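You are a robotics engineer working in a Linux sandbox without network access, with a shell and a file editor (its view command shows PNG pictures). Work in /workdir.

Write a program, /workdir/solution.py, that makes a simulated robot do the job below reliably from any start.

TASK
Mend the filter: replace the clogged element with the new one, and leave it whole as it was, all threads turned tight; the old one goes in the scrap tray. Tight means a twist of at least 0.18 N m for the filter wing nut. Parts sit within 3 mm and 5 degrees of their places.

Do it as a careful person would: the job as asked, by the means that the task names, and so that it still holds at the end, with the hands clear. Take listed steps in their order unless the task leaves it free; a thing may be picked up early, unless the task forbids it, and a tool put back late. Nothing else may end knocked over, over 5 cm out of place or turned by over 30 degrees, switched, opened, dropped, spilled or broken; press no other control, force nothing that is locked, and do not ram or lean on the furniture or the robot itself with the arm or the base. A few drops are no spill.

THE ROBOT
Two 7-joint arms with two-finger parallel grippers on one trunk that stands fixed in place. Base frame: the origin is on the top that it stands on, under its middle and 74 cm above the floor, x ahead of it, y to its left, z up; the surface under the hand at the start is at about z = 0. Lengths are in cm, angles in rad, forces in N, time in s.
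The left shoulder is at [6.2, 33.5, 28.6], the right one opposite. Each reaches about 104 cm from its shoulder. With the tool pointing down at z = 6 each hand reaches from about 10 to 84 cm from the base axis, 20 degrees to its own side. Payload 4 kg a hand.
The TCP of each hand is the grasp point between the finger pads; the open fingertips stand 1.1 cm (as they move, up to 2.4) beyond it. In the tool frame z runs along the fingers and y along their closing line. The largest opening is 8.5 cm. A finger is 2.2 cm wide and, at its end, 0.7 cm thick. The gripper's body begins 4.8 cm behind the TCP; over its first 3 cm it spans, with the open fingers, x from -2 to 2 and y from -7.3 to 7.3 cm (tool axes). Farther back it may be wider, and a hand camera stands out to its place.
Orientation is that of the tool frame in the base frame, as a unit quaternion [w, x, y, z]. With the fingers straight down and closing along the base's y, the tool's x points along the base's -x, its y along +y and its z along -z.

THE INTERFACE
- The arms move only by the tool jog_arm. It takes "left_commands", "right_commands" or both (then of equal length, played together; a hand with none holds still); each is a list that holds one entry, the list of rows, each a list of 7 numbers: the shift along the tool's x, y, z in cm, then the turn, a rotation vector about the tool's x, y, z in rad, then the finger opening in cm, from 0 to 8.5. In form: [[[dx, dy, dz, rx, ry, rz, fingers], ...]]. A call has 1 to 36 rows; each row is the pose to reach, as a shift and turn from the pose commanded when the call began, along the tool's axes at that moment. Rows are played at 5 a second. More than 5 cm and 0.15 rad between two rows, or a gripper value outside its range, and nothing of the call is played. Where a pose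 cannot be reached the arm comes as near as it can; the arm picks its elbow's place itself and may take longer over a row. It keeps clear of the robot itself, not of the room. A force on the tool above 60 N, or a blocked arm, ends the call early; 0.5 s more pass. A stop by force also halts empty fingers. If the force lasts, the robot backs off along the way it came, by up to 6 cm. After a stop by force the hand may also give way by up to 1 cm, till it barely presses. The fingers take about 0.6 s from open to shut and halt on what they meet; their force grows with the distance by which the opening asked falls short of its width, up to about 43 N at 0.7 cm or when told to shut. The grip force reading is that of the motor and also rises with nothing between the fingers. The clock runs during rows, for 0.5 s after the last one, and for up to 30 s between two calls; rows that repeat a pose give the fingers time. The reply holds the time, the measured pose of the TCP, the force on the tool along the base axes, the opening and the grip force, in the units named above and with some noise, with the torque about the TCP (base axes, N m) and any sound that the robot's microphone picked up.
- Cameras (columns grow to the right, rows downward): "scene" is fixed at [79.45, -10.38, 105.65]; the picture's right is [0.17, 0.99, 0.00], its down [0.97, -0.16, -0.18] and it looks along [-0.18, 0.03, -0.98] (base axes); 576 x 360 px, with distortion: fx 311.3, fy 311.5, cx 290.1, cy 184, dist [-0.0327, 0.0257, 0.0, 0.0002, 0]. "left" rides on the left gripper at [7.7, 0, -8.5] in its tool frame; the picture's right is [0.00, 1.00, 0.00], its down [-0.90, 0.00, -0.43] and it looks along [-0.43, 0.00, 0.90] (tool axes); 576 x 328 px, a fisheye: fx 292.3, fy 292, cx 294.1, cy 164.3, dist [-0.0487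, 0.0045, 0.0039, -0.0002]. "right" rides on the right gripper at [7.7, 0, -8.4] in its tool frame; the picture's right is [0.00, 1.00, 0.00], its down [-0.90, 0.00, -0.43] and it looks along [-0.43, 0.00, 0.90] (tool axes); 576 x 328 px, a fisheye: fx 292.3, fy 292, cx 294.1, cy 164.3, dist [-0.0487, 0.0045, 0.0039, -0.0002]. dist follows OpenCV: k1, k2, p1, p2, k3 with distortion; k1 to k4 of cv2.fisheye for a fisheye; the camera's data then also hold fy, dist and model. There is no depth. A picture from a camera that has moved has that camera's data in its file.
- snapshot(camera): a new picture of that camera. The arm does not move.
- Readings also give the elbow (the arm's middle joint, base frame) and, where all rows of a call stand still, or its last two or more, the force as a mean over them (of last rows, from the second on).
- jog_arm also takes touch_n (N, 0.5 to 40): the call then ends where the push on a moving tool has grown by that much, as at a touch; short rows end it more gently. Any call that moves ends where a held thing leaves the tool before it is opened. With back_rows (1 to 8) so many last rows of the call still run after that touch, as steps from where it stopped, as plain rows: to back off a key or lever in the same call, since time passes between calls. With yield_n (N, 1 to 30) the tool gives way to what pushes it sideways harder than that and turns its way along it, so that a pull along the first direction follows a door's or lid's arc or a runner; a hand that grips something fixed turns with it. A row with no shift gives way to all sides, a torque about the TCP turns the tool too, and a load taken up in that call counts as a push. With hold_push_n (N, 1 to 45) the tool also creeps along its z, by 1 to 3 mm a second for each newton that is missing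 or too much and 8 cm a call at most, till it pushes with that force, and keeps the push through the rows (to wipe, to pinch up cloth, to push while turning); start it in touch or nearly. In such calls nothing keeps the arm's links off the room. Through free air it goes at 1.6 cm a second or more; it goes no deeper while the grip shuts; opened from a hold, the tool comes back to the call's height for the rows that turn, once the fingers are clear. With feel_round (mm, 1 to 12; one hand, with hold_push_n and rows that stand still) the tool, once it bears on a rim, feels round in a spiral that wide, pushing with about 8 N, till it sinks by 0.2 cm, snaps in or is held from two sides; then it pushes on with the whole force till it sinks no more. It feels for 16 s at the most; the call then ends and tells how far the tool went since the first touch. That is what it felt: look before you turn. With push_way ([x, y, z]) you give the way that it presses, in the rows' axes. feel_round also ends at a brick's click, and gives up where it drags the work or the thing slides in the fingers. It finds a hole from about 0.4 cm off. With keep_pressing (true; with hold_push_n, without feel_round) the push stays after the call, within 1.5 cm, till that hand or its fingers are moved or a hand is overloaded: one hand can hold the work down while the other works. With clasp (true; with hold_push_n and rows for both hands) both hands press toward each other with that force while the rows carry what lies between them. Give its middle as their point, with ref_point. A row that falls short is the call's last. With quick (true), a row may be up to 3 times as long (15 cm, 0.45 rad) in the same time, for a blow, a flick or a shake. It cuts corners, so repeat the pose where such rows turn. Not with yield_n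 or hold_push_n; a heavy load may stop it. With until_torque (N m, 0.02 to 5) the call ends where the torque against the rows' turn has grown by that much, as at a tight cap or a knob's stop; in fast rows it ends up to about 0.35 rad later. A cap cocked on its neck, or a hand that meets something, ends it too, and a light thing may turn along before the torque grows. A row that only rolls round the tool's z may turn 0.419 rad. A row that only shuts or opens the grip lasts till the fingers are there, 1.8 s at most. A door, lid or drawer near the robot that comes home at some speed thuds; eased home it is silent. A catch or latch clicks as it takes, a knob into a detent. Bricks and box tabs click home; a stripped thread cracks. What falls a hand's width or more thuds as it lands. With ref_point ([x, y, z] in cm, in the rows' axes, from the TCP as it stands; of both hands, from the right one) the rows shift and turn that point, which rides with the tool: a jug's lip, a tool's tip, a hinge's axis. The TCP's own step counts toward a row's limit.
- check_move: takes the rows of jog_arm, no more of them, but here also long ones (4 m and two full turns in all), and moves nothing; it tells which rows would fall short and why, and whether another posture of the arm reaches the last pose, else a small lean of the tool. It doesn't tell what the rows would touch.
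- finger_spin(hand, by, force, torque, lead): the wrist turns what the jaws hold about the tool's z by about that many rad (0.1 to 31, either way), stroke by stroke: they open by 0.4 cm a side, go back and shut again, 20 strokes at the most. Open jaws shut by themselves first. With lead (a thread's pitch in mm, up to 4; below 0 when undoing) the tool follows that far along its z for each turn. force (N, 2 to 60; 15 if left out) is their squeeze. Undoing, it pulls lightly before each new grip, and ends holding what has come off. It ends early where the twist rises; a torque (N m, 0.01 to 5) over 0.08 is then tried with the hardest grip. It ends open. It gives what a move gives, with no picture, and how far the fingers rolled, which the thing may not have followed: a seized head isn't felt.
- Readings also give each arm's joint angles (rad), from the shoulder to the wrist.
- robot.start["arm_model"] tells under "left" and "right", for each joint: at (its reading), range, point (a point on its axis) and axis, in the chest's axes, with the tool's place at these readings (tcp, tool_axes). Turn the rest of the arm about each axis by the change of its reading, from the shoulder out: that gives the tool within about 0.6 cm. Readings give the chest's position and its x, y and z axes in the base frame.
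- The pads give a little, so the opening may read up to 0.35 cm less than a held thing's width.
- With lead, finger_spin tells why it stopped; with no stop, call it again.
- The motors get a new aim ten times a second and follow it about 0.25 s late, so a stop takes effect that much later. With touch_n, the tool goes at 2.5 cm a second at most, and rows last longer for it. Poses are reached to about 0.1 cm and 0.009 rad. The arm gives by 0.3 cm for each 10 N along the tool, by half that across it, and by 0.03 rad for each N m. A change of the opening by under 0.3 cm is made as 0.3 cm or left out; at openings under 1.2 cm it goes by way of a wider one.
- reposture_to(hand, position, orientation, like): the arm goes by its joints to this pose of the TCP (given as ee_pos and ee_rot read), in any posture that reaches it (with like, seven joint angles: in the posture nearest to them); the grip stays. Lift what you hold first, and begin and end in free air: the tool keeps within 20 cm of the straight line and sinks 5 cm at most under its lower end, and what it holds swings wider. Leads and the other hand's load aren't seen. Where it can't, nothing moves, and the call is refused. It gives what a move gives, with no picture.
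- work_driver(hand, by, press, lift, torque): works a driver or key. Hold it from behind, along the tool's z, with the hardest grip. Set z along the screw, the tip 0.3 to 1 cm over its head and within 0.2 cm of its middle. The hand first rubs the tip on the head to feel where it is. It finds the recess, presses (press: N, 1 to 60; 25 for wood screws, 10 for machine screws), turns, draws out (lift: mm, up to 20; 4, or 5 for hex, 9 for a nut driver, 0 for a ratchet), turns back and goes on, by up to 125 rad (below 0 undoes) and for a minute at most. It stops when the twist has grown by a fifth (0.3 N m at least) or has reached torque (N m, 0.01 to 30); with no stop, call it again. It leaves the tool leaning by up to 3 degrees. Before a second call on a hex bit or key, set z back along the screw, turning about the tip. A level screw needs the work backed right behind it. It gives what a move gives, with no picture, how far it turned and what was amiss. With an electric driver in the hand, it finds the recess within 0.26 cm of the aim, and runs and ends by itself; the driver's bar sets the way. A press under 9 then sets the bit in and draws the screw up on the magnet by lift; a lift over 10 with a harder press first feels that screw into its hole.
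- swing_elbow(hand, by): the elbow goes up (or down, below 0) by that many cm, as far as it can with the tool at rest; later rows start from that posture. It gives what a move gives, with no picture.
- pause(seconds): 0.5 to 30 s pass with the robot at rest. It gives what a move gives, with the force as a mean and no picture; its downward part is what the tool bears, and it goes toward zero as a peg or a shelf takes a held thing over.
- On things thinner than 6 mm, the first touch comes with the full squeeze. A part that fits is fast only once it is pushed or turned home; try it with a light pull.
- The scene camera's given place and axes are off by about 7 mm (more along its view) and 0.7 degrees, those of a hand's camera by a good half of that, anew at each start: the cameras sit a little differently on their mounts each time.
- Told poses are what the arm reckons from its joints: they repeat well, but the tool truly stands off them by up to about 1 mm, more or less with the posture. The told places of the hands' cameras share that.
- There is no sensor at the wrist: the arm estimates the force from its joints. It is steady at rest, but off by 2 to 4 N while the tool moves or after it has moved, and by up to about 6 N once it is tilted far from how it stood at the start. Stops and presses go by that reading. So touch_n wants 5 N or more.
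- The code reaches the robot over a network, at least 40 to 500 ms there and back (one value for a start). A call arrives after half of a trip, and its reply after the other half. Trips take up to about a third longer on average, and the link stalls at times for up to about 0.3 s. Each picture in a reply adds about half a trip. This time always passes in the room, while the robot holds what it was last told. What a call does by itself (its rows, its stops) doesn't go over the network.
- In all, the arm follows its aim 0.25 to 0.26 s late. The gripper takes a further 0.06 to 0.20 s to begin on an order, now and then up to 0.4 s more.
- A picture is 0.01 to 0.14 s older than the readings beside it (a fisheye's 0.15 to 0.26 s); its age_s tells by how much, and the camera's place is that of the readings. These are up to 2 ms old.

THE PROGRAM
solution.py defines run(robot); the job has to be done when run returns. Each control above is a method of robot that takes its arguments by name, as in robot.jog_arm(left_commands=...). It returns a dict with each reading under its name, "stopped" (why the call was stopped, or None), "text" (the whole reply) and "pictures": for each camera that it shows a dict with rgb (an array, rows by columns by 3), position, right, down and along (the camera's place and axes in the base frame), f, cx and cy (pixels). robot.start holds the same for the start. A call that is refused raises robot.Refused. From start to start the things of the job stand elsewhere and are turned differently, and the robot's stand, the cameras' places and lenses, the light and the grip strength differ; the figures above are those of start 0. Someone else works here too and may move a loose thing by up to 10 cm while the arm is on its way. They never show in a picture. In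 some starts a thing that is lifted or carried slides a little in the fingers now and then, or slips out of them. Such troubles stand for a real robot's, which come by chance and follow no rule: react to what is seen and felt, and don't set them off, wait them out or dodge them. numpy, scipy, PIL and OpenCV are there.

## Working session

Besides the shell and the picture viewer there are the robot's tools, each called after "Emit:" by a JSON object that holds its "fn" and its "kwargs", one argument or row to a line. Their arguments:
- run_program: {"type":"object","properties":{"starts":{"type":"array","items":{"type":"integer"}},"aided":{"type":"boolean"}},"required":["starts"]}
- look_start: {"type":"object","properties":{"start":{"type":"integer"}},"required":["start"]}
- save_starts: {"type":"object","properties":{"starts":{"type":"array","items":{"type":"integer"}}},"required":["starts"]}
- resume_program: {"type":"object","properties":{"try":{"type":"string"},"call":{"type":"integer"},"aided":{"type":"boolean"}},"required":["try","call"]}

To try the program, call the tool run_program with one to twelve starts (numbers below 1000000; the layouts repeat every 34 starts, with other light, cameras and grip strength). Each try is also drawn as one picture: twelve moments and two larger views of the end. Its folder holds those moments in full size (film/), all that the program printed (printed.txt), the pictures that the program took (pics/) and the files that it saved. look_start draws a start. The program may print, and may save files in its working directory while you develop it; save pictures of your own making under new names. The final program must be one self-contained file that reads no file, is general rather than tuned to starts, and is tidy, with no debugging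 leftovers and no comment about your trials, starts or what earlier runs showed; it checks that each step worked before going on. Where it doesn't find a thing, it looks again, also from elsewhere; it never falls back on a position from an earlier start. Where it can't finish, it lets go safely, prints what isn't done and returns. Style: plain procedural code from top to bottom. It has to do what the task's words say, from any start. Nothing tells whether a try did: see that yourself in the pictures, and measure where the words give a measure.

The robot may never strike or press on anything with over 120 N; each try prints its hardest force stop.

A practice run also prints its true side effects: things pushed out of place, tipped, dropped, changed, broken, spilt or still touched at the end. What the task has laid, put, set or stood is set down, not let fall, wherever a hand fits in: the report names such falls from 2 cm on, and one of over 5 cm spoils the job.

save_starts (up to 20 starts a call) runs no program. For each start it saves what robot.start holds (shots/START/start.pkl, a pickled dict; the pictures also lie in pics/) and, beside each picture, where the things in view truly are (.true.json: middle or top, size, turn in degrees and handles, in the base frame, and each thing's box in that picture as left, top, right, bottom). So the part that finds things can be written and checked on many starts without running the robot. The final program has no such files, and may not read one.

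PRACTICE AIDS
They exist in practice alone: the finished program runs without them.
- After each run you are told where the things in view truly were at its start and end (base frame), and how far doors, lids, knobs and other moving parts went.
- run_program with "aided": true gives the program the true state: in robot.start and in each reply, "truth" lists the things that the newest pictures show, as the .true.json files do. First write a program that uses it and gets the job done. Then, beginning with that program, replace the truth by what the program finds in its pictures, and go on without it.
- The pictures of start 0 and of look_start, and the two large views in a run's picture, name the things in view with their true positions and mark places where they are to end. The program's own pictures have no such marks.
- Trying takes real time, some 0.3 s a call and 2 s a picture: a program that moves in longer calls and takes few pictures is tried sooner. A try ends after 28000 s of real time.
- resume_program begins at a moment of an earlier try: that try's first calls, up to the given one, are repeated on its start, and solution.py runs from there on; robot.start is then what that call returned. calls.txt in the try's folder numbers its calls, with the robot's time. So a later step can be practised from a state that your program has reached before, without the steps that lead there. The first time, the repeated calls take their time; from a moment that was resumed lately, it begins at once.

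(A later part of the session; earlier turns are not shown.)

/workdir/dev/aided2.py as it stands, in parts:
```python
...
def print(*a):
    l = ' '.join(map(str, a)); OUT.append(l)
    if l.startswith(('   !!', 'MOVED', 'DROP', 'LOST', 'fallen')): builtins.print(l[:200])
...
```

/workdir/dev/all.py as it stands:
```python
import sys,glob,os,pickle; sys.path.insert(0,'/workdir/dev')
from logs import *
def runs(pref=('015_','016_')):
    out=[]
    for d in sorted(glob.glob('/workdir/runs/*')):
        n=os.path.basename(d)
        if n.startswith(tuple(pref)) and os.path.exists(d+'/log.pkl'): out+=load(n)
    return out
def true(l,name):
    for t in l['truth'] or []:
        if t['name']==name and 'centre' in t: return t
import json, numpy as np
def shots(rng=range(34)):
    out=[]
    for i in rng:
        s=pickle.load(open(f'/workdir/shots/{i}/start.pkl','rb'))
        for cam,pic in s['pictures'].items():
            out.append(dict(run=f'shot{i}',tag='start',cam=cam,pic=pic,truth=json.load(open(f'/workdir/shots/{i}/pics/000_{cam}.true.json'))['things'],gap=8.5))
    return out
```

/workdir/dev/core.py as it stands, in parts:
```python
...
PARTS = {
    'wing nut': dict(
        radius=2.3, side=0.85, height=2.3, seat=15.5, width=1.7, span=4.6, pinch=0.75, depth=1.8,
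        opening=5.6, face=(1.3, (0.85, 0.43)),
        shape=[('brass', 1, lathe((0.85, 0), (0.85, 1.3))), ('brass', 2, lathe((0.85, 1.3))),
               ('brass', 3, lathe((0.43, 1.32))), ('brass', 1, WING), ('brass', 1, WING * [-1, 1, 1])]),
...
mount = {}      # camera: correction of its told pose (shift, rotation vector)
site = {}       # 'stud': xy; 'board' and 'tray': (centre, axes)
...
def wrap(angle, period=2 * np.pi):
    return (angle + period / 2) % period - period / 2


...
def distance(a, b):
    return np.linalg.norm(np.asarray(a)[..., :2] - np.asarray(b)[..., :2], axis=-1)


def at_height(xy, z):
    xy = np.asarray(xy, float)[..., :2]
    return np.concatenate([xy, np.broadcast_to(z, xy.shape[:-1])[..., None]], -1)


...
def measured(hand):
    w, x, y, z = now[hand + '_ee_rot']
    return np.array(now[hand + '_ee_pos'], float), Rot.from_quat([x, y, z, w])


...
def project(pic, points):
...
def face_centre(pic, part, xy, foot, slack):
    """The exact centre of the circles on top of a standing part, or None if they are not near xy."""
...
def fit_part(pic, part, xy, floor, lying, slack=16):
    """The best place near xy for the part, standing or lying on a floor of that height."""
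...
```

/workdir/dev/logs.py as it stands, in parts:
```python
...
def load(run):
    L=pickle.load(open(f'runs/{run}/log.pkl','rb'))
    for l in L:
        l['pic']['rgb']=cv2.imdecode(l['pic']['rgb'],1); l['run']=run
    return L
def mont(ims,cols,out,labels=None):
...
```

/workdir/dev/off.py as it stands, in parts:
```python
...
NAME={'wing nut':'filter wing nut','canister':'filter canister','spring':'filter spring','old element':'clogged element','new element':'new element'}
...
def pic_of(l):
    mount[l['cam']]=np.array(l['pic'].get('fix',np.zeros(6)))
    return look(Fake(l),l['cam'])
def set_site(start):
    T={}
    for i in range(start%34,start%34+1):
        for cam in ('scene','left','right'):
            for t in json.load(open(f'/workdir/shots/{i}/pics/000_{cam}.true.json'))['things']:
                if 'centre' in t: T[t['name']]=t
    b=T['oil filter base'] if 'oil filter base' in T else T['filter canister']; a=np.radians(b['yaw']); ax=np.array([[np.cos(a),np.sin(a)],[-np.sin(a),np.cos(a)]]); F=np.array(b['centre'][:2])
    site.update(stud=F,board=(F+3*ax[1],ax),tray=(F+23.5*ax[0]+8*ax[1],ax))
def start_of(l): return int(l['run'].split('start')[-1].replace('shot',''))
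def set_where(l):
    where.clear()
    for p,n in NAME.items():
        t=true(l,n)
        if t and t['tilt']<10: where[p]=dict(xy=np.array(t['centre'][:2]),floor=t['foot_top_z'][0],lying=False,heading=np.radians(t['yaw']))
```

View /workdir/start0/pics/000_scene.png

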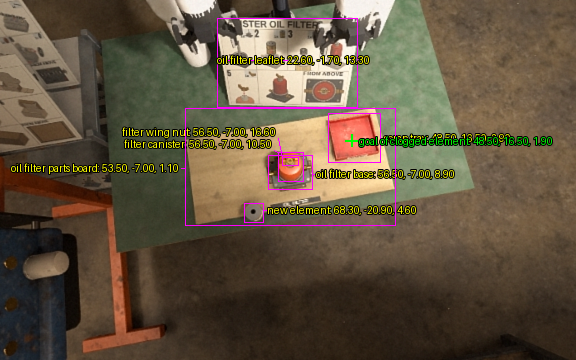

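```bash
cd /workdir; ls runs/016_start2 runs/016_start2/film; cat runs/016_start2/out.txt | cut -c1-200 | head -90; python -c "
import pickle,collections
L=pickle.load(open('/tmp/L.pkl','rb'))
print(len(L)); print(collections.Counter((l['tag'],l['cam']) for l in L))
print(L[0].keys(), L[0]['pic'].keys()); print(L[0]['truth'])
"
```

```text
runs/016_start2:
calls.txt
film
film.png
log.pkl
out.txt
pics
printed.txt
solution.py

runs/016_start2/film:
00_0s.png
01_23s.png
02_61s.png
03_84s.png
04_107s.png
05_135s.png
06_198s.png
07_249s.png
08_319s.png
09_395s.png
10_551s.png
11_631s.png
undo nut t 39.0 tcp [56.48 -7.03 18.07] gap 5.61 rel [ 0.  -0.   1.4] true [56.5, -7.0, 16.7] -151.0 tilt 0
undo nut t 50.9 tcp [56.51 -7.01 18.15] gap 5.61 rel [ 0.  -0.   1.4] true [56.5, -7.0, 16.8] 29.0 tilt 0
spot nut (np.float64(6.9132923817043235), array([63.5,  8. ]))
lifted nut t 176.4 tcp [56.44 -7.03 20.98] gap 1.67 rel [-0.   0.   1.5] true [56.4, -7.0, 19.5] 118.0 tilt 0
carried nut t 179.5 tcp [63.49  7.96 20.97] gap 1.67 rel [0.  0.  1.4] true [63.5, 7.9, 19.6] 133.0 tilt 0
down 0.03 nut t 191.1 tcp [63.52  8.03  4.08] gap 1.67 rel [-0.   0.   1.4] true [63.5, 8.0, 2.7] 133.0 tilt 0
released nut t 194.9 tcp [63.53  8.07  9.11] gap 5.61 rel [0.  0.1 6.4] true [63.5, 8.0, 2.7] 133.0 tilt 0
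picked canister t 205.0 tcp [56.57 -7.01 16.58] gap 2.94 rel [-0.   0.   6.1] true [56.5, -7.0, 10.5] 90.0 tilt 0
spot canister (np.float64(6.12276530995258), array([ 45.5, -17. ]))
lifted canister t 208.0 tcp [56.54 -7.   28.36] gap 2.94 rel [-0.   0.   6.1] true [56.5, -7.0, 22.3] 90.0 tilt 0
carried canister t 211.0 tcp [ 45.49 -16.97  28.4 ] gap 2.94 rel [-0.1 -0.   6.1] true [45.5, -16.9, 22.3] 77.0 tilt 0
down 0.00 canister t 222.1 tcp [ 45.49 -17.05  12.6 ] gap 2.94 rel [-0.  -0.   6.1] true [45.5, -17.0, 6.5] 77.0 tilt 0
released canister t 225.8 tcp [ 45.46 -17.01  17.57] gap 6.04 rel [-0.  -0.  11.1] true [45.5, -17.0, 6.5] 77.0 tilt 0
picked spring t 234.7 tcp [56.53 -6.99 14.22] gap 2.45 rel [-0.   0.   1.6] true [56.5, -7.0, 12.6] 90.0 tilt 0
spot spring (np.float64(4.9849019196528275), array([63.5, 22. ]))
lifted spring t 236.9 tcp [56.54 -7.06 19.81] gap 2.45 rel [-0.1 -0.   1.6] true [56.5, -7.0, 18.2] 90.0 tilt 0
carried spring t 241.3 tcp [63.55 21.97 19.9 ] gap 2.45 rel [-0.1 -0.   1.6] true [63.5, 22.0, 18.3] 118.0 tilt 0
down -0.01 spring t 252.4 tcp [63.54 22.03  4.04] gap 2.45 rel [-0.   0.   1.6] true [63.5, 22.0, 2.4] 118.0 tilt 0
released spring t 256.1 tcp [63.49 21.99  9.09] gap 5.05 rel [-0.1  0.1  6.7] true [63.4, 22.0, 2.4] 118.0 tilt 0
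picked old t 267.8 tcp [56.47 -6.98 11.79] gap 5.39 rel [ 0.  -0.   3.2] true [56.5, -7.0, 8.6] 90.0 tilt 0
lifted old t 270.8 tcp [56.41 -6.96 23.55] gap 5.39 rel [0.  0.  3.2] true [56.4, -7.0, 20.4] 90.0 tilt 0
carried old t 274.7 tcp [48.43 16.49 23.62] gap 5.39 rel [ 0.1 -0.   3.2] true [48.5, 16.5, 20.4] 107.0 tilt 0
down 0.03 old t 285.5 tcp [48.44 16.52  8.23] gap 5.39 rel [0.1 0.  3.2] true [48.5, 16.5, 5.0] 107.0 tilt 0
released old t 289.0 tcp [48.51 16.46 13.22] gap 7.81 rel [-0.  -0.   8.2] true [48.5, 16.5, 5.0] 107.0 tilt 0
picked new t 315.4 tcp [ 58.71 -22.41   7.81] gap 5.39 rel [-0.  -0.   3.2] true [58.7, -22.4, 4.6] 99.0 tilt 0
spot new (np.float64(4.9213969832986715), array([45.5,  1. ]))
lifted new t 319.0 tcp [ 58.68 -22.37  23.62] gap 5.39 rel [0.  0.  3.2] true [58.7, -22.4, 20.4] 99.0 tilt 0
carried new t 323.2 tcp [45.5   1.   23.65] gap 5.39 rel [-0.  -0.   3.2] true [45.5, 1.0, 20.4] 129.0 tilt 0
down 0.01 new t 334.2 tcp [45.52  1.02  7.81] gap 5.39 rel [-0.  -0.   3.2] true [45.5, 1.0, 4.6] 129.0 tilt 0
released new t 337.8 tcp [45.49  0.99 12.79] gap 7.81 rel [ 0.  -0.   8.2] true [45.5, 1.0, 4.6] 129.0 tilt 0
picked new t 361.4 tcp [45.5   1.01  7.83] gap 5.36 rel [0.  0.  3.2] true [45.5, 1.0, 4.6] 129.0 tilt 0
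lifted new t 365.0 tcp [45.44  0.99 23.65] gap 5.36 rel [ 0.  -0.   3.3] true [45.5, 1.0, 20.4] 129.0 tilt 0
carried new t 367.8 tcp [56.49 -7.   23.56] gap 5.36 rel [ 0.  -0.   3.3] true [56.5, -7.0, 20.3] 129.0 tilt 0
down 0.03 new t 377.2 tcp [56.5  -7.   11.83] gap 5.36 rel [0.  0.  3.2] true [56.5, -7.0, 8.6] 130.0 tilt 0
released new t 380.9 tcp [56.47 -7.05 16.82] gap 7.87 rel [-0.  -0.1  8.2] true [56.5, -7.0, 8.6] 130.0 tilt 0
picked spring t 394.6 tcp [63.43 21.93  4.07] gap 2.45 rel [-0.   0.   1.7] true [63.4, 21.9, 2.4] 117.0 tilt 0
lifted spring t 398.2 tcp [63.48 22.   19.89] gap 2.45 rel [-0.1  0.   1.7] true [63.4, 22.0, 18.2] 117.0 tilt 0
carried spring t 402.5 tcp [56.56 -7.02 19.82] gap 2.45 rel [-0.1  0.   1.6] true [56.5, -7.0, 18.2] 90.0 tilt 0
down 0.01 spring t 409.7 tcp [56.52 -7.02 14.26] gap 2.45 rel [-0.  -0.   1.7] true [56.5, -7.0, 12.6] 90.0 tilt 0
released spring t 413.5 tcp [56.53 -6.99 19.27] gap 5.05 rel [-0.   0.   6.7] true [56.5, -7.0, 12.6] 90.0 tilt 0
picked canister t 424.9 tcp [ 45.5  -17.02  12.6 ] gap 2.94 rel [-0.  -0.   6.1] true [45.5, -17.0, 6.5] 77.0 tilt 0
lifted canister t 428.5 tcp [ 45.47 -16.99  28.4 ] gap 2.94 rel [-0.   0.1  6.1] true [45.4, -17.0, 22.3] 77.0 tilt 0
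carried canister t 431.5 tcp [56.49 -6.97 28.44] gap 2.94 rel [0. 0. 6.] true [56.5, -7.0, 22.4] 90.0 tilt 0
down 0.01 canister t 441.2 tcp [56.51 -6.99 16.61] gap 2.94 rel [-0.   0.   6.1] true [56.5, -7.0, 10.5] 90.0 tilt 0
released canister t 445.0 tcp [56.54 -7.03 21.62] gap 6.04 rel [-0.1  0.  11.1] true [56.5, -7.0, 10.5] 90.0 tilt 0
picked nut t 458.0 tcp [63.47  8.03  4.  ] gap 1.67 rel [ 0.  -0.   1.3] true [63.5, 8.0, 2.7] 136.0 tilt 0
lifted nut t 461.6 tcp [63.51  8.03 20.52] gap 1.67 rel [0.  0.  1.4] true [63.5, 8.0, 19.1] 136.0 tilt 0
carried nut t 466.0 tcp [56.49 -7.1  20.56] gap 1.67 rel [0.  0.  1.4] true [56.5, -7.1, 19.2] -106.0 tilt 0
down 0.00 nut t 471.4 tcp [56.48 -7.01 18.7 ] gap 1.67 rel [0.  0.  1.4] true [56.5, -7.0, 17.3] -106.0 tilt 0
pull 18.7 18.63 0.010000000000001563 3.6 -6.1
screw nut t 482.9 tcp [56.52 -6.96 18.63] gap 5.61 rel [ 0.  -0.   1.3] true [56.5, -7.0, 17.3] 74.0 tilt 0
stroke 0 -0.11 1.67 False
stroke 1 -0.06 1.67 False
stroke 2 -0.13 1.67 False
stroke 3 -0.02 1.67 False
stroke 4 0.14 1.67 False
stroke 5 -0.08 1.67 False
stroke 6 -0.09 1.67 False
stroke 7 -0.09 1.67 False
stroke 8 -0.23 1.67 False
screw nut t 585.9 tcp [56.53 -6.96 18.03] gap 5.61 rel [0.1 0.  1.3] true [56.5, -7.0, 16.7] -106.0 tilt 0
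stroke 9 -0.12 1.67 False
step 0 0.0 1.67
step 1 -0.05 1.67
step 2 -0.06 1.67
step 3 -0.14 1.67
step 4 -0.09 1.67
step 5 -0.04 1.67
step 6 0.05 1.67
step 7 -0.08 1.67
step 8 -0.03 1.67
step 9 0.07 1.67
step 10 0.15 1.67
step 11 0.3 1.67
step 12 0.36 1.67
step 13 0.39 1.71
step 14 0.57 1.77
step 15 0.56 1.8
step 16 0.74 1.8
held twist 0.56
released twist -0.01
end nut t 622.2 tcp [56.5  -7.01 22.97] gap 5.61 rel [-0.  -0.   6.4] true [56.5, -7.0, 16.6] 78.0 tilt 0
   !! 624.7 ['left hand out of reach, approached as far as the arm can: row 4 (row 4: joint 4, 6 at its end (1 is at the shoulder); short by 0.8 cm and 0.0 rad)']
1019
Counter({('calib', 'left'): 84, ('stroke', 'left'): 48, ('gripped canister', 'left'): 27, ('carried canister', 'left'): 27, ('gripped spring', 'left'): 27, ('lifted spring', 'left'): 27, ('carried spring', 'left'): 27, ('down spring', 'left'): 27, ('left spring', 'left'): 27, ('gripped nut', 'left'): 26, ('carried nut', 'left'): 26, ('lifted canister', 'left'): 26, ('down canister', 'left'): 26, ('left canister', 'left'): 26, ('lifted nut', 'left'): 23, ('down nut', 'left'): 23, ('near new', 'left'): 15, ('over filter', 'left'): 14, ('scene', 'scene'): 14, ('left nut', 'left'): 14, ('stack canister', 'left'): 14, ('around stack canister', 'left'): 14, ('stack spring', 'left'): 14, ('around stack spring', 'left'): 14, ('stack old', 'left'): 14, ('around stack old', 'left'): 14, ('gripped old', 'left'): 14, ('carried old', 'left'): 14, ('over new', 'left'): 14, ('around new', 'left'): 14, ('gripped new', 'left'): 14, ('lifted new', 'left'): 14, ('carried new', 'left'): 14, ('down new', 'left'): 14, ('left new', 'left'): 14, ('lifted old', 'left'): 13, ('down old', 'left'): 13, ('left old', 'left'): 13, ('stack bare', 'left'): 13, ('over spring', 'left'):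 13, ('near spring', 'left'): 13, ('around spring', 'left'): 13, ('over canister', 'left'): 13, ('near canister', 'left'): 13, ('around canister', 'left'): 13, ('near nut', 'left'): 13, ('over nut', 'left'): 12, ('around nut', 'left'): 12, ('end', 'left'): 9, ('over new', 'right'): 8, ('near new', 'right'): 8, ('around new', 'right'): 8, ('gripped new', 'right'): 8, ('lifted new', 'right'): 8, ('carried new', 'right'): 8, ('down new', 'right'): 8, ('left new', 'right'): 8, ('dropped nut', 'scene'): 3, ('dropped nut', 'left'): 3, ('fallen nut', 'left'): 3, ('dropped canister', 'scene'): 1, ('dropped canister', 'left'): 1, ('fallen canister', 'left'): 1, ('dropped old', 'scene'): 1, ('dropped old', 'left'): 1, ('fallen old', 'left'): 1})
dict_keys(['tag', 'cam', 'pic', 'truth', 'tcp', 'rot', 'gap', 't', 'run']) dict_keys(['position', 'right', 'down', 'along', 'f', 'cx', 'cy', 'fy', 'dist', 'model', 'age_s', 'rgb', 'fix'])
[{'name': 'new element', 'centre': [68.3, -20.9, 4.6], 'size': [5.4, 5.1, 6.2], 'yaw': 29.0, 'tilt': 0, 'foot_top_z': [1.5, 7.7]}, {'name': 'filter canister', 'centre': [56.5, -7.0, 10.5], 'size': [7.5, 7.5, 10.0], 'yaw': 90.0, 'tilt': 0, 'foot_top_z': [5.5, 15.5]}, {'name': 'filter wing nut', 'centre': [56.5, -7.0, 16.6], 'size': [4.6, 1.8, 2.3], 'yaw': 90.0, 'tilt': 0, 'foot_top_z': [15.5, 17.8]}, {'name': 'scrap tray', 'top': [48.5, 16.5, 1.9], 'size': [13.8, 12.8], 'yaw': 90.0}, {'name': 'oil filter base', 'centre': [56.5, -7.0, 8.9], 'size': [14.4, 9.6, 14.7], 'yaw': 90.0, 'tilt': 0, 'foot_top_z': [1.5, 16.2]}, {'name': 'oil filter parts board', 'centre': [53.5, -7.0, 1.1], 'size': [68.0, 30.0, 2.2], 'yaw': 90.0, 'tilt': 0, 'foot_top_z': [0.0, 2.2]}, {'name': 'scrap tray', 'centre': [48.5, 16.5, 2.9], 'size': [15.0, 14.0, 2.8], 'yaw': 90.0, 'tilt': 0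, 'foot_top_z': [1.5, 4.3]}, {'name': 'oil filter leaflet', 'centre': [22.6, -1.7, 13.3], 'size': [42.0, 19.3, 26.5], 'yaw': 79.0, 'tilt': 0, 'foot_top_z': [0.0, 26.5]}]
```

```bash
cd /workdir; cat > /tmp/t1.py <<'E'
import sys; sys.path.insert(0,'/workdir/dev')
from off import *
L=pickle.load(open('/tmp/L.pkl','rb'))
import collections
R=collections.defaultdict(list)
for l in L:
    if l['tag'] in ('stack canister','stack spring','stack old','stack bare','calib','end','left new','left spring','left canister','over filter'):
        set_site(start_of(l)); set_where(l); pic=pic_of(l)
        if distance(l['tcp'],site['stud'])>1: continue
        for p in PARTS:
            f=fit_part(pic,p,site['stud'],PARTS[p]['seat'],False,slack=4)
            c=face_centre(pic,p,site['stud'],PARTS[p]['seat'],0.6) if 'face' in PARTS[p] else None
            t=true(l,NAME[p])
            dh=wrap(f['heading']-np.radians(t['yaw']),np.pi) if t else 0
            R[l['tag']+(' %d'%round(l['tcp'][2]) if l['tag']=='calib' else ''),p].append((f['score'],f['edges'],distance(f['xy'],site['stud']),dh,np.nan if c is None else distance(c,site['stud'])))
for k,v in R.items():
    v=np.array(v); ok=~np.isnan(v[:,4])
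    print(k,len(v),'score %.2f..%.2f edges %.2f..%.2f d %.2f'%(v[:,0].min(),v[:,0].max(),v[:,1].min(),v[:,1].max(),v[:,2].max()),'ring %d max %.2f'%(ok.sum(),v[ok,4].max() if ok.any() else 0), 'dh %.2f %.2f'%(v[:,3].min(),v[:,3].max()) if k[1]=='wing nut' else '')
E
time python /tmp/t1.py
```

```text
('over filter', 'wing nut') 14 score 0.25..0.57 edges 0.11..0.41 d 0.80 ring 14 max 0.31 dh 0.00 0.00
('over filter', 'canister') 14 score 0.22..0.50 edges 0.21..0.38 d 0.44 ring 13 max 0.32 
('over filter', 'spring') 14 score 0.05..0.33 edges 0.19..0.35 d 0.70 ring 0 max 0.00 
('over filter', 'old element') 14 score 0.07..0.11 edges 0.13..0.20 d 1.24 ring 0 max 0.00 
('over filter', 'new element') 14 score 0.04..0.22 edges 0.05..0.13 d 2.29 ring 0 max 0.00 
('calib 27', 'wing nut') 42 score 0.26..0.71 edges 0.22..0.51 d 0.29 ring 42 max 0.28 dh -0.04 0.04
('calib 27', 'canister') 42 score 0.28..0.58 edges 0.24..0.52 d 0.38 ring 36 max 0.31 
('calib 27', 'spring') 42 score 0.04..0.30 edges 0.03..0.25 d 1.22 ring 0 max 0.00 
('calib 27', 'old element') 42 score 0.07..0.16 edges 0.14..0.29 d 1.94 ring 0 max 0.00 
('calib 27', 'new element') 42 score 0.05..0.23 edges 0.06..0.29 d 2.14 ring 0 max 0.00 
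('calib 20', 'wing nut') 23 score 0.38..0.74 edges 0.30..0.56 d 0.26 ring 23 max 0.29 dh -0.04 0.00
('calib 20', 'canister') 23 score 0.36..0.56 edges 0.28..0.50 d 0.46 ring 8 max 0.84 
('calib 20', 'spring') 23 score 0.03..0.21 edges 0.04..0.16 d 1.08 ring 0 max 0.00 
('calib 20', 'old element') 23 score 0.04..0.19 edges 0.09..0.28 d 2.20 ring 0 max 0.00 
('calib 20', 'new element') 23 score 0.06..0.24 edges 0.08..0.27 d 2.48 ring 0 max 0.00 
('calib 21', 'wing nut') 19 score 0.41..0.75 edges 0.32..0.57 d 0.29 ring 19 max 0.24 dh -0.04 0.00
('calib 21', 'canister') 19 score 0.37..0.57 edges 0.28..0.49 d 0.44 ring 6 max 0.84 
('calib 21', 'spring') 19 score 0.00..0.14 edges 0.03..0.19 d 1.00 ring 0 max 0.00 
('calib 21', 'old element') 19 score 0.05..0.16 edges 0.09..0.25 d 2.23 ring 0 max 0.00 
('calib 21', 'new element') 19 score 0.06..0.21 edges 0.07..0.28 d 2.29 ring 0 max 0.00 
('stack canister', 'wing nut') 14 score 0.05..0.16 edges 0.01..0.17 d 1.09 ring 5 max 0.47 dh -1.50 1.53
('stack canister', 'canister') 14 score 0.42..0.69 edges 0.42..0.61 d 0.31 ring 14 max 0.21 
('stack canister', 'spring') 14 score -0.01..0.27 edges 0.00..0.20 d 1.37 ring 0 max 0.00 
('stack canister', 'old element') 14 score 0.12..0.24 edges 0.21..0.31 d 2.32 ring 0 max 0.00 
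('stack canister', 'new element') 14 score 0.16..0.33 edges 0.13..0.32 d 2.43 ring 0 max 0.00 
('stack spring', 'wing nut') 14 score 0.06..0.12 edges 0.09..0.23 d 1.64 ring 0 max 0.00 dh -0.66 1.01
('stack spring', 'canister') 14 score 0.15..0.18 edges 0.16..0.26 d 2.29 ring 0 max 0.00 
('stack spring', 'spring') 14 score -0.03..0.35 edges 0.12..0.33 d 0.60 ring 0 max 0.00 
('stack spring', 'old element') 14 score 0.15..0.24 edges 0.21..0.48 d 1.82 ring 13 max 0.24 
('stack spring', 'new element') 14 score 0.09..0.17 edges 0.27..0.47 d 0.41 ring 12 max 0.23 
('stack old', 'wing nut') 14 score 0.04..0.11 edges 0.09..0.21 d 0.86 ring 0 max 0.00 dh -0.70 0.96
('stack old', 'canister') 14 score 0.13..0.16 edges 0.14..0.28 d 3.99 ring 0 max 0.00 
('stack old', 'spring') 14 score -0.15..0.10 edges -0.01..0.11 d 1.01 ring 0 max 0.00 
('stack old', 'old element') 14 score 0.11..0.29 edges 0.36..0.56 d 0.26 ring 14 max 0.24 
('stack old', 'new element') 14 score 0.06..0.21 edges 0.36..0.56 d 0.29 ring 14 max 0.24 
('stack bare', 'wing nut') 13 score 0.05..0.10 edges 0.08..0.23 d 1.25 ring 0 max 0.00 dh -1.06 1.31
('stack bare', 'canister') 13 score 0.18..0.23 edges 0.19..0.31 d 4.30 ring 0 max 0.00 
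('stack bare', 'spring') 13 score -0.21..-0.07 edges -0.09..0.22 d 0.99 ring 0 max 0.00 
('stack bare', 'old element') 13 score 0.05..0.15 edges 0.15..0.39 d 1.82 ring 0 max 0.00 
('stack bare', 'new element') 13 score 0.04..0.12 edges 0.12..0.39 d 1.84 ring 0 max 0.00 
('left new', 'wing nut') 13 score 0.05..0.15 edges 0.10..0.32 d 1.67 ring 0 max 0.00 dh -0.54 0.59
('left new', 'canister') 13 score 0.11..0.23 edges 0.07..0.27 d 4.16 ring 0 max 0.00 
('left new', 'spring') 13 score -0.17..0.08 edges -0.06..0.15 d 1.37 ring 0 max 0.00 
('left new', 'old element') 13 score 0.08..0.22 edges 0.34..0.53 d 0.21 ring 13 max 0.19 
('left new', 'new element') 13 score 0.17..0.39 edges 0.34..0.51 d 0.21 ring 13 max 0.21 
('left spring', 'wing nut') 13 score 0.04..0.12 edges 0.07..0.23 d 1.42 ring 0 max 0.00 dh -0.62 1.11
('left spring', 'canister') 13 score 0.15..0.21 edges 0.12..0.22 d 4.65 ring 0 max 0.00 
('left spring', 'spring') 13 score -0.06..0.06 edges 0.02..0.19 d 1.01 ring 0 max 0.00 
('left spring', 'old element') 13 score 0.07..0.18 edges 0.05..0.40 d 2.56 ring 13 max 0.19 
('left spring', 'new element') 13 score 0.21..0.32 edges 0.28..0.39 d 0.29 ring 13 max 0.19 
('left canister', 'wing nut') 12 score 0.04..0.20 edges 0.09..0.16 d 0.88 ring 2 max 0.58 dh -1.54 1.57
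('left canister', 'canister') 12 score 0.40..0.69 edges 0.28..0.62 d 2.23 ring 11 max 0.22 
('left canister', 'spring') 12 score -0.02..0.16 edges -0.01..0.17 d 1.20 ring 0 max 0.00 
('left canister', 'old element') 12 score 0.09..0.20 edges 0.16..0.29 d 2.41 ring 0 max 0.00 
('left canister', 'new element') 12 score 0.17..0.32 edges 0.19..0.30 d 2.75 ring 0 max 0.00 
('end', 'wing nut') 9 score 0.06..0.42 edges 0.12..0.36 d 0.43 ring 8 max 0.28 dh -0.02 0.48
('end', 'canister') 9 score 0.33..0.51 edges 0.22..0.34 d 2.14 ring 6 max 0.36 
('end', 'spring') 9 score -0.01..0.10 edges 0.03..0.09 d 1.06 ring 0 max 0.00 
('end', 'old element') 9 score 0.07..0.21 edges 0.17..0.25 d 2.24 ring 0 max 0.00 
('end', 'new element') 9 score 0.19..0.26 edges 0.18..0.21 d 3.35 ring 0 max 0.00 
real	0m26.798s
user	0m26.391s
sys	0m0.576s
```

```bash
cd /workdir; cat > /tmp/t2.py <<'E'
import sys; sys.path.insert(0,'/workdir/dev')
from off import *
L=pickle.load(open('/tmp/L.pkl','rb'))
ims=[];labs=[]
for tag in ('end','stack spring','left spring','left canister'):
    n=0
    for l in L:
        if l['tag']!=tag: continue
        set_site(start_of(l)); set_where(l); pic=pic_of(l)
        if distance(l['tcp'],site['stud'])>1: continue
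        p={'end':'wing nut','stack spring':'spring','left spring':'spring','left canister':'canister'}[tag]
        f=fit_part(pic,p,site['stud'],PARTS[p]['seat'],False,slack=4)
        u=project(pic,at_height(site['stud'],PARTS[p]['seat']+PARTS[p]['height']*0.8)).astype(int)
        im=cv2.getRectSubPix(pic['rgb'],(150,150),(float(u[0]),float(u[1])))
        ims.append(cv2.resize(im,(200,200))); labs.append('%s %d %.2f %.2f'%(tag[:8],start_of(l),f['score'],f['edges'])); n+=1
        if n==8: break
mont(ims,8,'/tmp/m.png',labs)
E
python /tmp/t2.py
```

```text
(no output)
```

View /tmp/m.png

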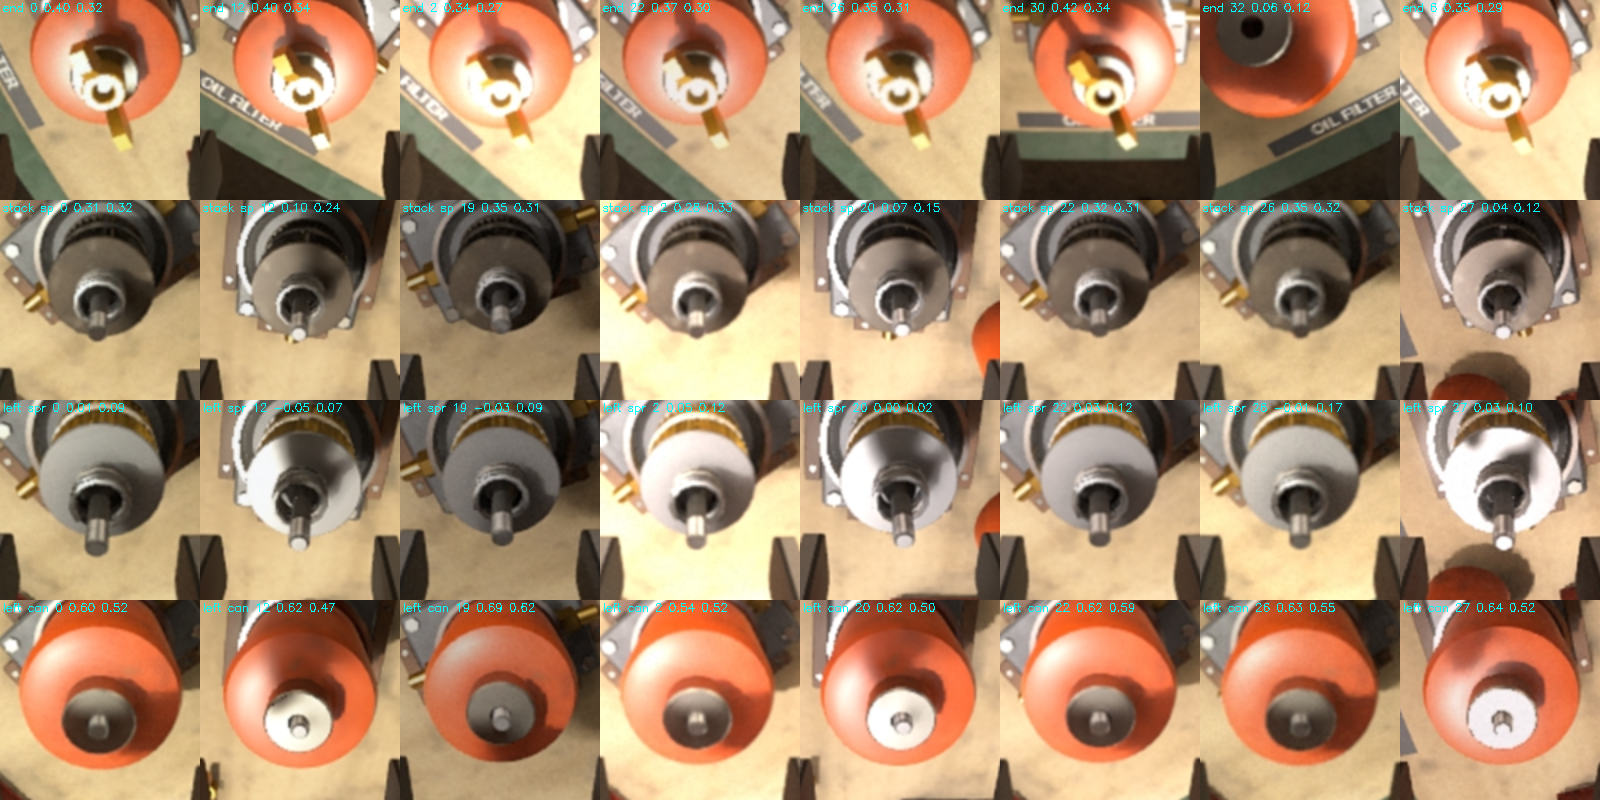

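```bash
cd /workdir; python - <<'E'
import pickle,numpy as np
s=pickle.load(open('shots/0/start.pkl','rb'))
print([k for k in s])
for h in ('left','right'):
    m=s['arm_model'][h]
    print(h,{k:v for k,v in m.items()})
E
grep -h -B3 -A3 DROPPED runs/01[56]*/out.txt | cut -c1-230
cat > /tmp/t3.py <<'E'
import sys; sys.path.insert(0,'/workdir/dev')
from off import *
L=pickle.load(open('/tmp/L.pkl','rb'))
import collections
R=collections.defaultdict(list)
P={'nut':'wing nut','old':'old element','new':'new element','canister':'canister'}
for l in L:
    k=l['tag'].split()
    if k[0] in ('gripped','near','down') and k[-1] in P and l['cam']=='left':
        p=P[k[-1]]; t=true(l,NAME[p])
        if not t: continue
        pic=pic_of(l); tcp,turn=measured('left')
        xy=np.array(t['centre'][:2]); c=face_centre(pic,p,xy,t['foot_top_z'][0],0.6)
        R[k[0],p].append([np.nan]*3 if c is None else turn.inv().apply(c-tcp))
for k,v in R.items():
    v=np.array(v); print(k,len(v),'miss',np.isnan(v[:,0]).sum(),'mean',np.nanmean(v,0),'sd',np.nanstd(v,0),'max',np.nanmax(abs(v[:,:2]),0))
E
python /tmp/t3.py
```

```text
['stopped', 'text', 'clock', 'left_ee_pos', 'left_ee_rot', 'left_wrist_force', 'left_torque', 'left_finger_gap', 'left_finger_force', 'left_joint angles', 'left_elbow', 'right_ee_pos', 'right_ee_rot', 'right_wrist_force', 'right_torque', 'right_finger_gap', 'right_finger_force', 'right_joint angles', 'right_elbow', 'chest position', 'chest axes', 'pictures', 'arm_model']
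left {'at': [0.37193, 0.18274, -0.34784, 1.44548, 0.06231, 1.52472, 2.42356], 'range': [[-3.05433, 3.05433], [-2.19911, 2.19911], [-3.05433, 3.05433], [0.03491, 2.53073], [-3.05433, 3.05433], [-2.04204, 2.04204], [-3.05433, 3.05433]], 'point': [[6.0, 33.0, -12.83], [6.2, 33.5, 0.0], [9.99, 32.71, 20.69], [13.13, 30.83, 41.42], [28.41, 16.67, 40.49], [36.37, 9.7, 39.99], [36.36, 9.69, 23.25]], 'axis': [[0.0, 0.0, -1.0], [0.3635, 0.9316, 0.0], [0.1693, -0.0661, 0.9833], [0.6539, 0.754, -0.0619], [0.7527, -0.6567, -0.0466], [0.6574, 0.7535, 0.0003], [-0.0001, 0.0006, -1.0]], 'slides': [False, False, False, False, False, False, False], 'tcp': [36.35, 9.7, 9.04], 'tool_axes': [[-1.0, -0.0007, 0.0001], [-0.0007, 1.0, 0.0006], [-0.0001, 0.0006, -1.0]]}
right {'at': [1.45299, -0.15795, 0.84806, 1.6722, 0.1213, 1.57533, 2.53125], 'range': [[-3.05433, 3.05433], [-2.19911, 2.19911], [-3.05433, 3.05433], [0.03491, 2.53073], [-3.05433, 3.05433], [-2.04204, 2.04204], [-3.05433, 3.05433]], 'point': [[6.0, -33.0, -12.83], [6.53, -33.06, 0.0], [6.78, -36.42, 20.78], [6.03, -39.19, 41.63], [22.74, -26.72, 41.78], [31.41, -20.63, 41.81], [31.41, -20.67, 25.07]], 'axis': [[0.0, 0.0, 1.0], [-0.9931, 0.1175, 0.0], [0.0185, 0.1562, -0.9876], [-0.5698, 0.8132, 0.118], [-0.8192, -0.5735, -0.0034], [-0.5735, 0.8192, -0.003], [-0.0008, 0.0031, 1.0]], 'slides': [False, False, False, False, False, False, False], 'tcp': [31.42, -20.71, 10.86], 'tool_axes': [[-1.0, -0.0005, -0.0008], [-0.0005, 1.0, -0.0031], [0.0008, -0.0031, -1.0]]}
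picked nut t 424.3 tcp [59.71 -7.4   4.08] gap 1.68 rel [-0.   0.   1.4] true [59.7, -7.4, 2.7] 123.0 tilt 0
   !! 426.8 ['stopped in row 8 (left hand): the held thing left the tool; the commanded pose is now the measured one']
carried nut t 426.8 tcp [59.75 -7.43 15.4 ] gap 0.0 rel [ 0.   0.1 12.7] true [59.7, -7.5, 2.7] 123.0 tilt 0
DROPPED nut stopped in row 8 (left hand): the held thing left the tool; the commanded pose is now the measured one
dropped nut t 429.9 tcp [59.74 -7.44 15.37] gap 0.0 rel [ 0.   0.1 12.7] true [59.7, -7.5, 2.7] 123.0 tilt 0
fallen nut t 435.3 tcp [59.76 -7.42 26.05] gap 7.05 rel [-6.9  0.1 22.3] true [59.7, -7.5, 2.7] 123.0 tilt 0
LOST nut
--
picked nut t 356.9 tcp [43.49 10.85  4.08] gap 1.68 rel [-0.  -0.   1.4] true [43.5, 10.9, 2.7] 129.0 tilt 0
   !! 360.0 ['heard: thud', 'stopped in row 12 (left hand): the held thing left the tool; the commanded pose is now the measured one']
carried nut t 360.0 tcp [43.48 10.89 20.53] gap 0.0 rel [ 2.   2.  18.1] true [42.2, 8.4, 2.4] 153.0 tilt 90
DROPPED nut stopped in row 12 (left hand): the held thing left the tool; the commanded pose is now the measured one
dropped nut t 362.8 tcp [43.48 10.89 20.52] gap 0.0 rel [ 2.1  1.9 18.1] true [42.2, 8.4, 2.4] 153.0 tilt 90
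fallen nut t 366.8 tcp [42.16  8.43 26.03] gap 7.06 rel [-7.  -0.1 22.6] true [42.2, 8.4, 2.4] 153.0 tilt 90
LOST nut
--
picked nut t 363.4 tcp [63.93 10.37  4.08] gap 1.68 rel [-0.   0.   1.4] true [63.9, 10.4, 2.7] 137.0 tilt 0
   !! 365.0 ['stopped in row 5 (left hand): the held thing left the tool; the commanded pose is now the measured one']
carried nut t 365.0 tcp [63.99 10.41 10.52] gap 0.0 rel [-0.   0.1  7.8] true [63.9, 10.4, 2.7] 124.0 tilt 0
DROPPED nut stopped in row 5 (left hand): the held thing left the tool; the commanded pose is now the measured one
dropped nut t 367.9 tcp [63.97 10.44 10.56] gap 0.0 rel [0.  0.1 7.9] true [63.9, 10.4, 2.7] 124.0 tilt 0
fallen nut t 373.5 tcp [63.89 10.47 26.03] gap 7.04 rel [-6.9  0.1 22.3] true [63.9, 10.4, 2.7] 124.0 tilt 0
LOST nut
--
picked canister t 428.4 tcp [39.22 15.13 12.6 ] gap 3.01 rel [-0.   0.   6.1] true [39.2, 15.1, 6.5] 148.0 tilt 0
   !! 431.8 ['heard: thud', 'stopped in row 11 (left hand): the held thing left the tool; the commanded pose is now the measured one']
carried canister t 431.8 tcp [39.23 15.07 27.25] gap 0.0 rel [ 0.1  0.7 20.8] true [39.0, 14.4, 6.5] 146.0 tilt 0
DROPPED canister stopped in row 11 (left hand): the held thing left the tool; the commanded pose is now the measured one
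dropped canister t 435.1 tcp [39.24 15.07 27.25] gap 0.0 rel [ 0.1  0.7 20.8] true [39.0, 14.4, 6.5] 146.0 tilt 0
fallen canister t 438.9 tcp [38.97 14.46 25.94] gap 7.07 rel [-5.7 -0.  18.6] true [39.0, 14.4, 6.5] 146.0 tilt 0
LOST canister
--
picked old t 254.5 tcp [57.05 26.57 11.81] gap 5.31 rel [-0.1 -0.   3.2] true [57.0, 26.6, 8.6] 180.0 tilt 0
   !! 256.5 ['stopped in row 6 (left hand): the held thing left the tool; the commanded pose is now the measured one']
carried old t 256.5 tcp [56.99 26.56 19.6 ] gap 0.0 rel [ 0.   0.2 11. ] true [57.0, 26.4, 8.6] 170.0 tilt 0
DROPPED old stopped in row 6 (left hand): the held thing left the tool; the commanded pose is now the measured one
dropped old t 259.6 tcp [57.03 26.56 19.6 ] gap 0.0 rel [-0.   0.2 11. ] true [57.0, 26.4, 8.6] 170.0 tilt 0
fallen old t 263.7 tcp [56.97 26.38 26.04] gap 7.05 rel [-5.1 -0.1 16.7] true [57.0, 26.4, 8.6] 170.0 tilt 0
LOST old
('gripped', 'wing nut') 26 miss 0 mean [-0.   -0.03  1.26] sd [0.08 0.08 0.04] max [0.17 0.16]
('down', 'wing nut') 23 miss 0 mean [ 0.05 -0.02  1.27] sd [0.07 0.07 0.07] max [0.16 0.15]
('gripped', 'canister') 27 miss 0 mean [-0.01 -0.02  1.11] sd [0.09 0.07 0.04] max [0.2  0.17]
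('down', 'canister') 26 miss 1 mean [-0.   -0.03  1.13] sd [0.09 0.07 0.09] max [0.2  0.16]
('gripped', 'old element') 14 miss 0 mean [ 0.01 -0.02  0.1 ] sd [0.11 0.07 0.03] max [0.26 0.17]
('down', 'old element') 13 miss 0 mean [-0.   -0.01  0.11] sd [0.11 0.07 0.03] max [0.25 0.12]
('near', 'new element') 15 miss 1 mean [ 0.05 -0.01  4.97] sd [0.08 0.1  0.05] max [0.24 0.22]
('gripped', 'new element') 14 miss 0 mean [ 0.02 -0.01  0.13] sd [0.09 0.07 0.03] max [0.17 0.12]
('down', 'new element') 14 miss 0 mean [ 0.08 -0.01  0.15] sd [0.08 0.08 0.09] max [0.19 0.18]
('near', 'canister') 13 miss 0 mean [0.01 0.01 5.01] sd [0.09 0.14 0.06] max [0.17 0.32]
('near', 'wing nut') 13 miss 0 mean [ 0.4  -0.23  5.99] sd [1.38 0.64 0.03] max [5.16 2.44]
```

```bash
cd /workdir; cat > /tmp/t4.py <<'E'
import sys; sys.path.insert(0,'/workdir/dev')
from off import *
L=pickle.load(open('/tmp/L.pkl','rb'))
P={'nut':'wing nut','old':'old element','new':'new element','canister':'canister'}
def calibrate(sightings, cam):
    def errors(v):
        pixels = [project(dict(pic, fix=v[:6]), v[6:]) - seen for pic, seen in sightings]
        return np.r_[np.ravel(pixels) / 0.4, v[:3] / 0.25, v[3:6] / 0.005, (v[8] - 16.8) / 0.03]
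    fit = least_squares(errors, np.r_[mount[cam], site['stud'], 16.8], loss='soft_l1')
    return fit.x[:6], fit.x[6:], abs(fit.fun[:-7]).max()*0.4
for run in sorted({l['run'] for l in L}):
    ls=[l for l in L if l['run']==run and l['cam']=='left']
    set_site(start_of(ls[0])); old=np.array(ls[0]['pic']['fix']); fix=np.zeros(6); S=[]; F=site['stud'].copy()
    for l in ls:
        if l['tag']=='calib':
            l['pic']['fix']=fix; pic=pic_of(l); c=face_centre(pic,'wing nut',site['stud'],15.5,1.0)
            if c is None: print('miss'); continue
            S.append((pic,project(pic,c))); fix,hub,res=calibrate(S,'left'); site['stud']=hub[:2]
    out=[]
    for l in ls:
        k=l['tag'].split()
        if k[0]=='gripped' and k[-1] in P:
            p=P[k[-1]]; t=true(l,NAME[p]); l['pic']['fix']=fix; pic=pic_of(l); tcp,turn=measured('left')
            c=face_centre(pic,p,tcp[:2],t['foot_top_z'][0],0.6); out.append(turn.inv().apply(c-tcp)[:2])
    print(run[4:],'res %.2f'%res,'hub-F',hub[:2]-F,'fix',fix[:3],'old',old[:3],'x',np.array(out)[:,0],'y',np.array(out)[:,1])
E
python /tmp/t4.py
```

```text
start0 res 1.14 hub-F [-0.04  0.13] fix [ 0.6  -0.22  0.94] old [ 0.66 -0.22  1.1 ] x [-0.04 -0.09 -0.04 -0.12 -0.19 -0.1 ] y [-0.01  0.02  0.02 -0.01  0.01  0.06]
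start12 res 0.47 hub-F [-0.12  0.1 ] fix [0.58 0.2  0.12] old [0.58 0.2  0.12] x [-0.02 -0.07 -0.05 -0.08 -0.11 -0.13] y [-0.1  -0.01  0.02  0.03 -0.01  0.01]
start19 res 0.76 hub-F [ 0.14 -0.08] fix [-0.07  0.26  0.16] old [-0.06  0.27  0.14] x [0.18 0.17 0.16 0.18 0.09 0.11 0.12] y [ 0.02  0.02  0.01  0.02 -0.03 -0.01 -0.1 ]
start2 res 0.81 hub-F [0.11 0.14] fix [ 0.16 -0.07 -0.01] old [ 0.16 -0.07 -0.01] x [-0.   -0.04  0.04  0.   -0.02 -0.01] y [-0.15 -0.12 -0.14 -0.11 -0.13 -0.1 ]
miss
miss
miss
start20 res 0.12 hub-F [ 0.1  -0.06] fix [-0.71  0.02  0.11] old [-0.77  0.    0.25] x [-0.06  0.1  -0.05  0.12 -0.02 -0.03] y [ 0.11  0.04  0.03  0.06  0.02 -0.03]
start22 res 0.51 hub-F [0.13 0.  ] fix [-0.2  -0.25 -0.04] old [-0.2  -0.26 -0.02] x [0.14 0.1  0.2  0.13 0.02 0.09] y [-0.04 -0.08 -0.07 -0.06 -0.07 -0.1 ]
start26 res 1.18 hub-F [0.07 0.02] fix [-0.07 -0.36  0.21] old [-0.06 -0.37  0.26] x [-0.09 -0.   -0.02 -0.04 -0.03 -0.09] y [-0.06 -0.01 -0.07 -0.04 -0.03 -0.1 ]
start27 res 0.40 hub-F [ 0.07 -0.12] fix [-0.09 -0.12  0.41] old [-0.1  -0.13  0.42] x [ 0.02 -0.01  0.07  0.04  0.09  0.04] y [0.05 0.04 0.07 0.07 0.09 0.02]
start3 res 0.46 hub-F [-0.02 -0.01] fix [-0.11  0.2  -0.02] old [-0.11  0.2  -0.02] x [-0.06 -0.04 -0.01 -0.06 -0.06] y [0.04 0.03 0.08 0.11 0.11]
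start30 res 0.58 hub-F [-0.02  0.26] fix [ 0.34 -0.14  0.15] old [ 0.34 -0.14  0.17] x [ 0.09 -0.01 -0.09 -0.13 -0.02 -0.07] y [-0.1  -0.04 -0.06 -0.05 -0.08 -0.03]
start32 res 0.73 hub-F [ 0.09 -0.09] fix [-0.3   0.17  0.3 ] old [-0.3   0.17  0.31] x [-0.16  0.06  0.07  0.02 -0.19  0.06] y [ 0.12  0.06  0.08  0.07  0.02 -0.02]
start4 res 0.30 hub-F [0.08 0.06] fix [-0.02  0.15 -0.56] old [-0.01  0.15 -0.6 ] x [0.02 0.03 0.06] y [ 0.04 -0.1  -0.04]
start6 res 0.79 hub-F [0.13 0.23] fix [-0.18  0.14  0.46] old [-0.17  0.14  0.46] x [ 0.01  0.02 -0.14 -0.01  0.07 -0.14] y [-0.15 -0.14 -0.17 -0.12 -0.17 -0.08]
start8 res 0.67 hub-F [-0.05  0.07] fix [ 0.04 -0.2   0.25] old [ 0.04 -0.19  0.25] x [ 0.01 -0.13 -0.26 -0.05 -0.2  -0.03] y [-0.14 -0.07 -0.03 -0.   -0.03  0.06]
```

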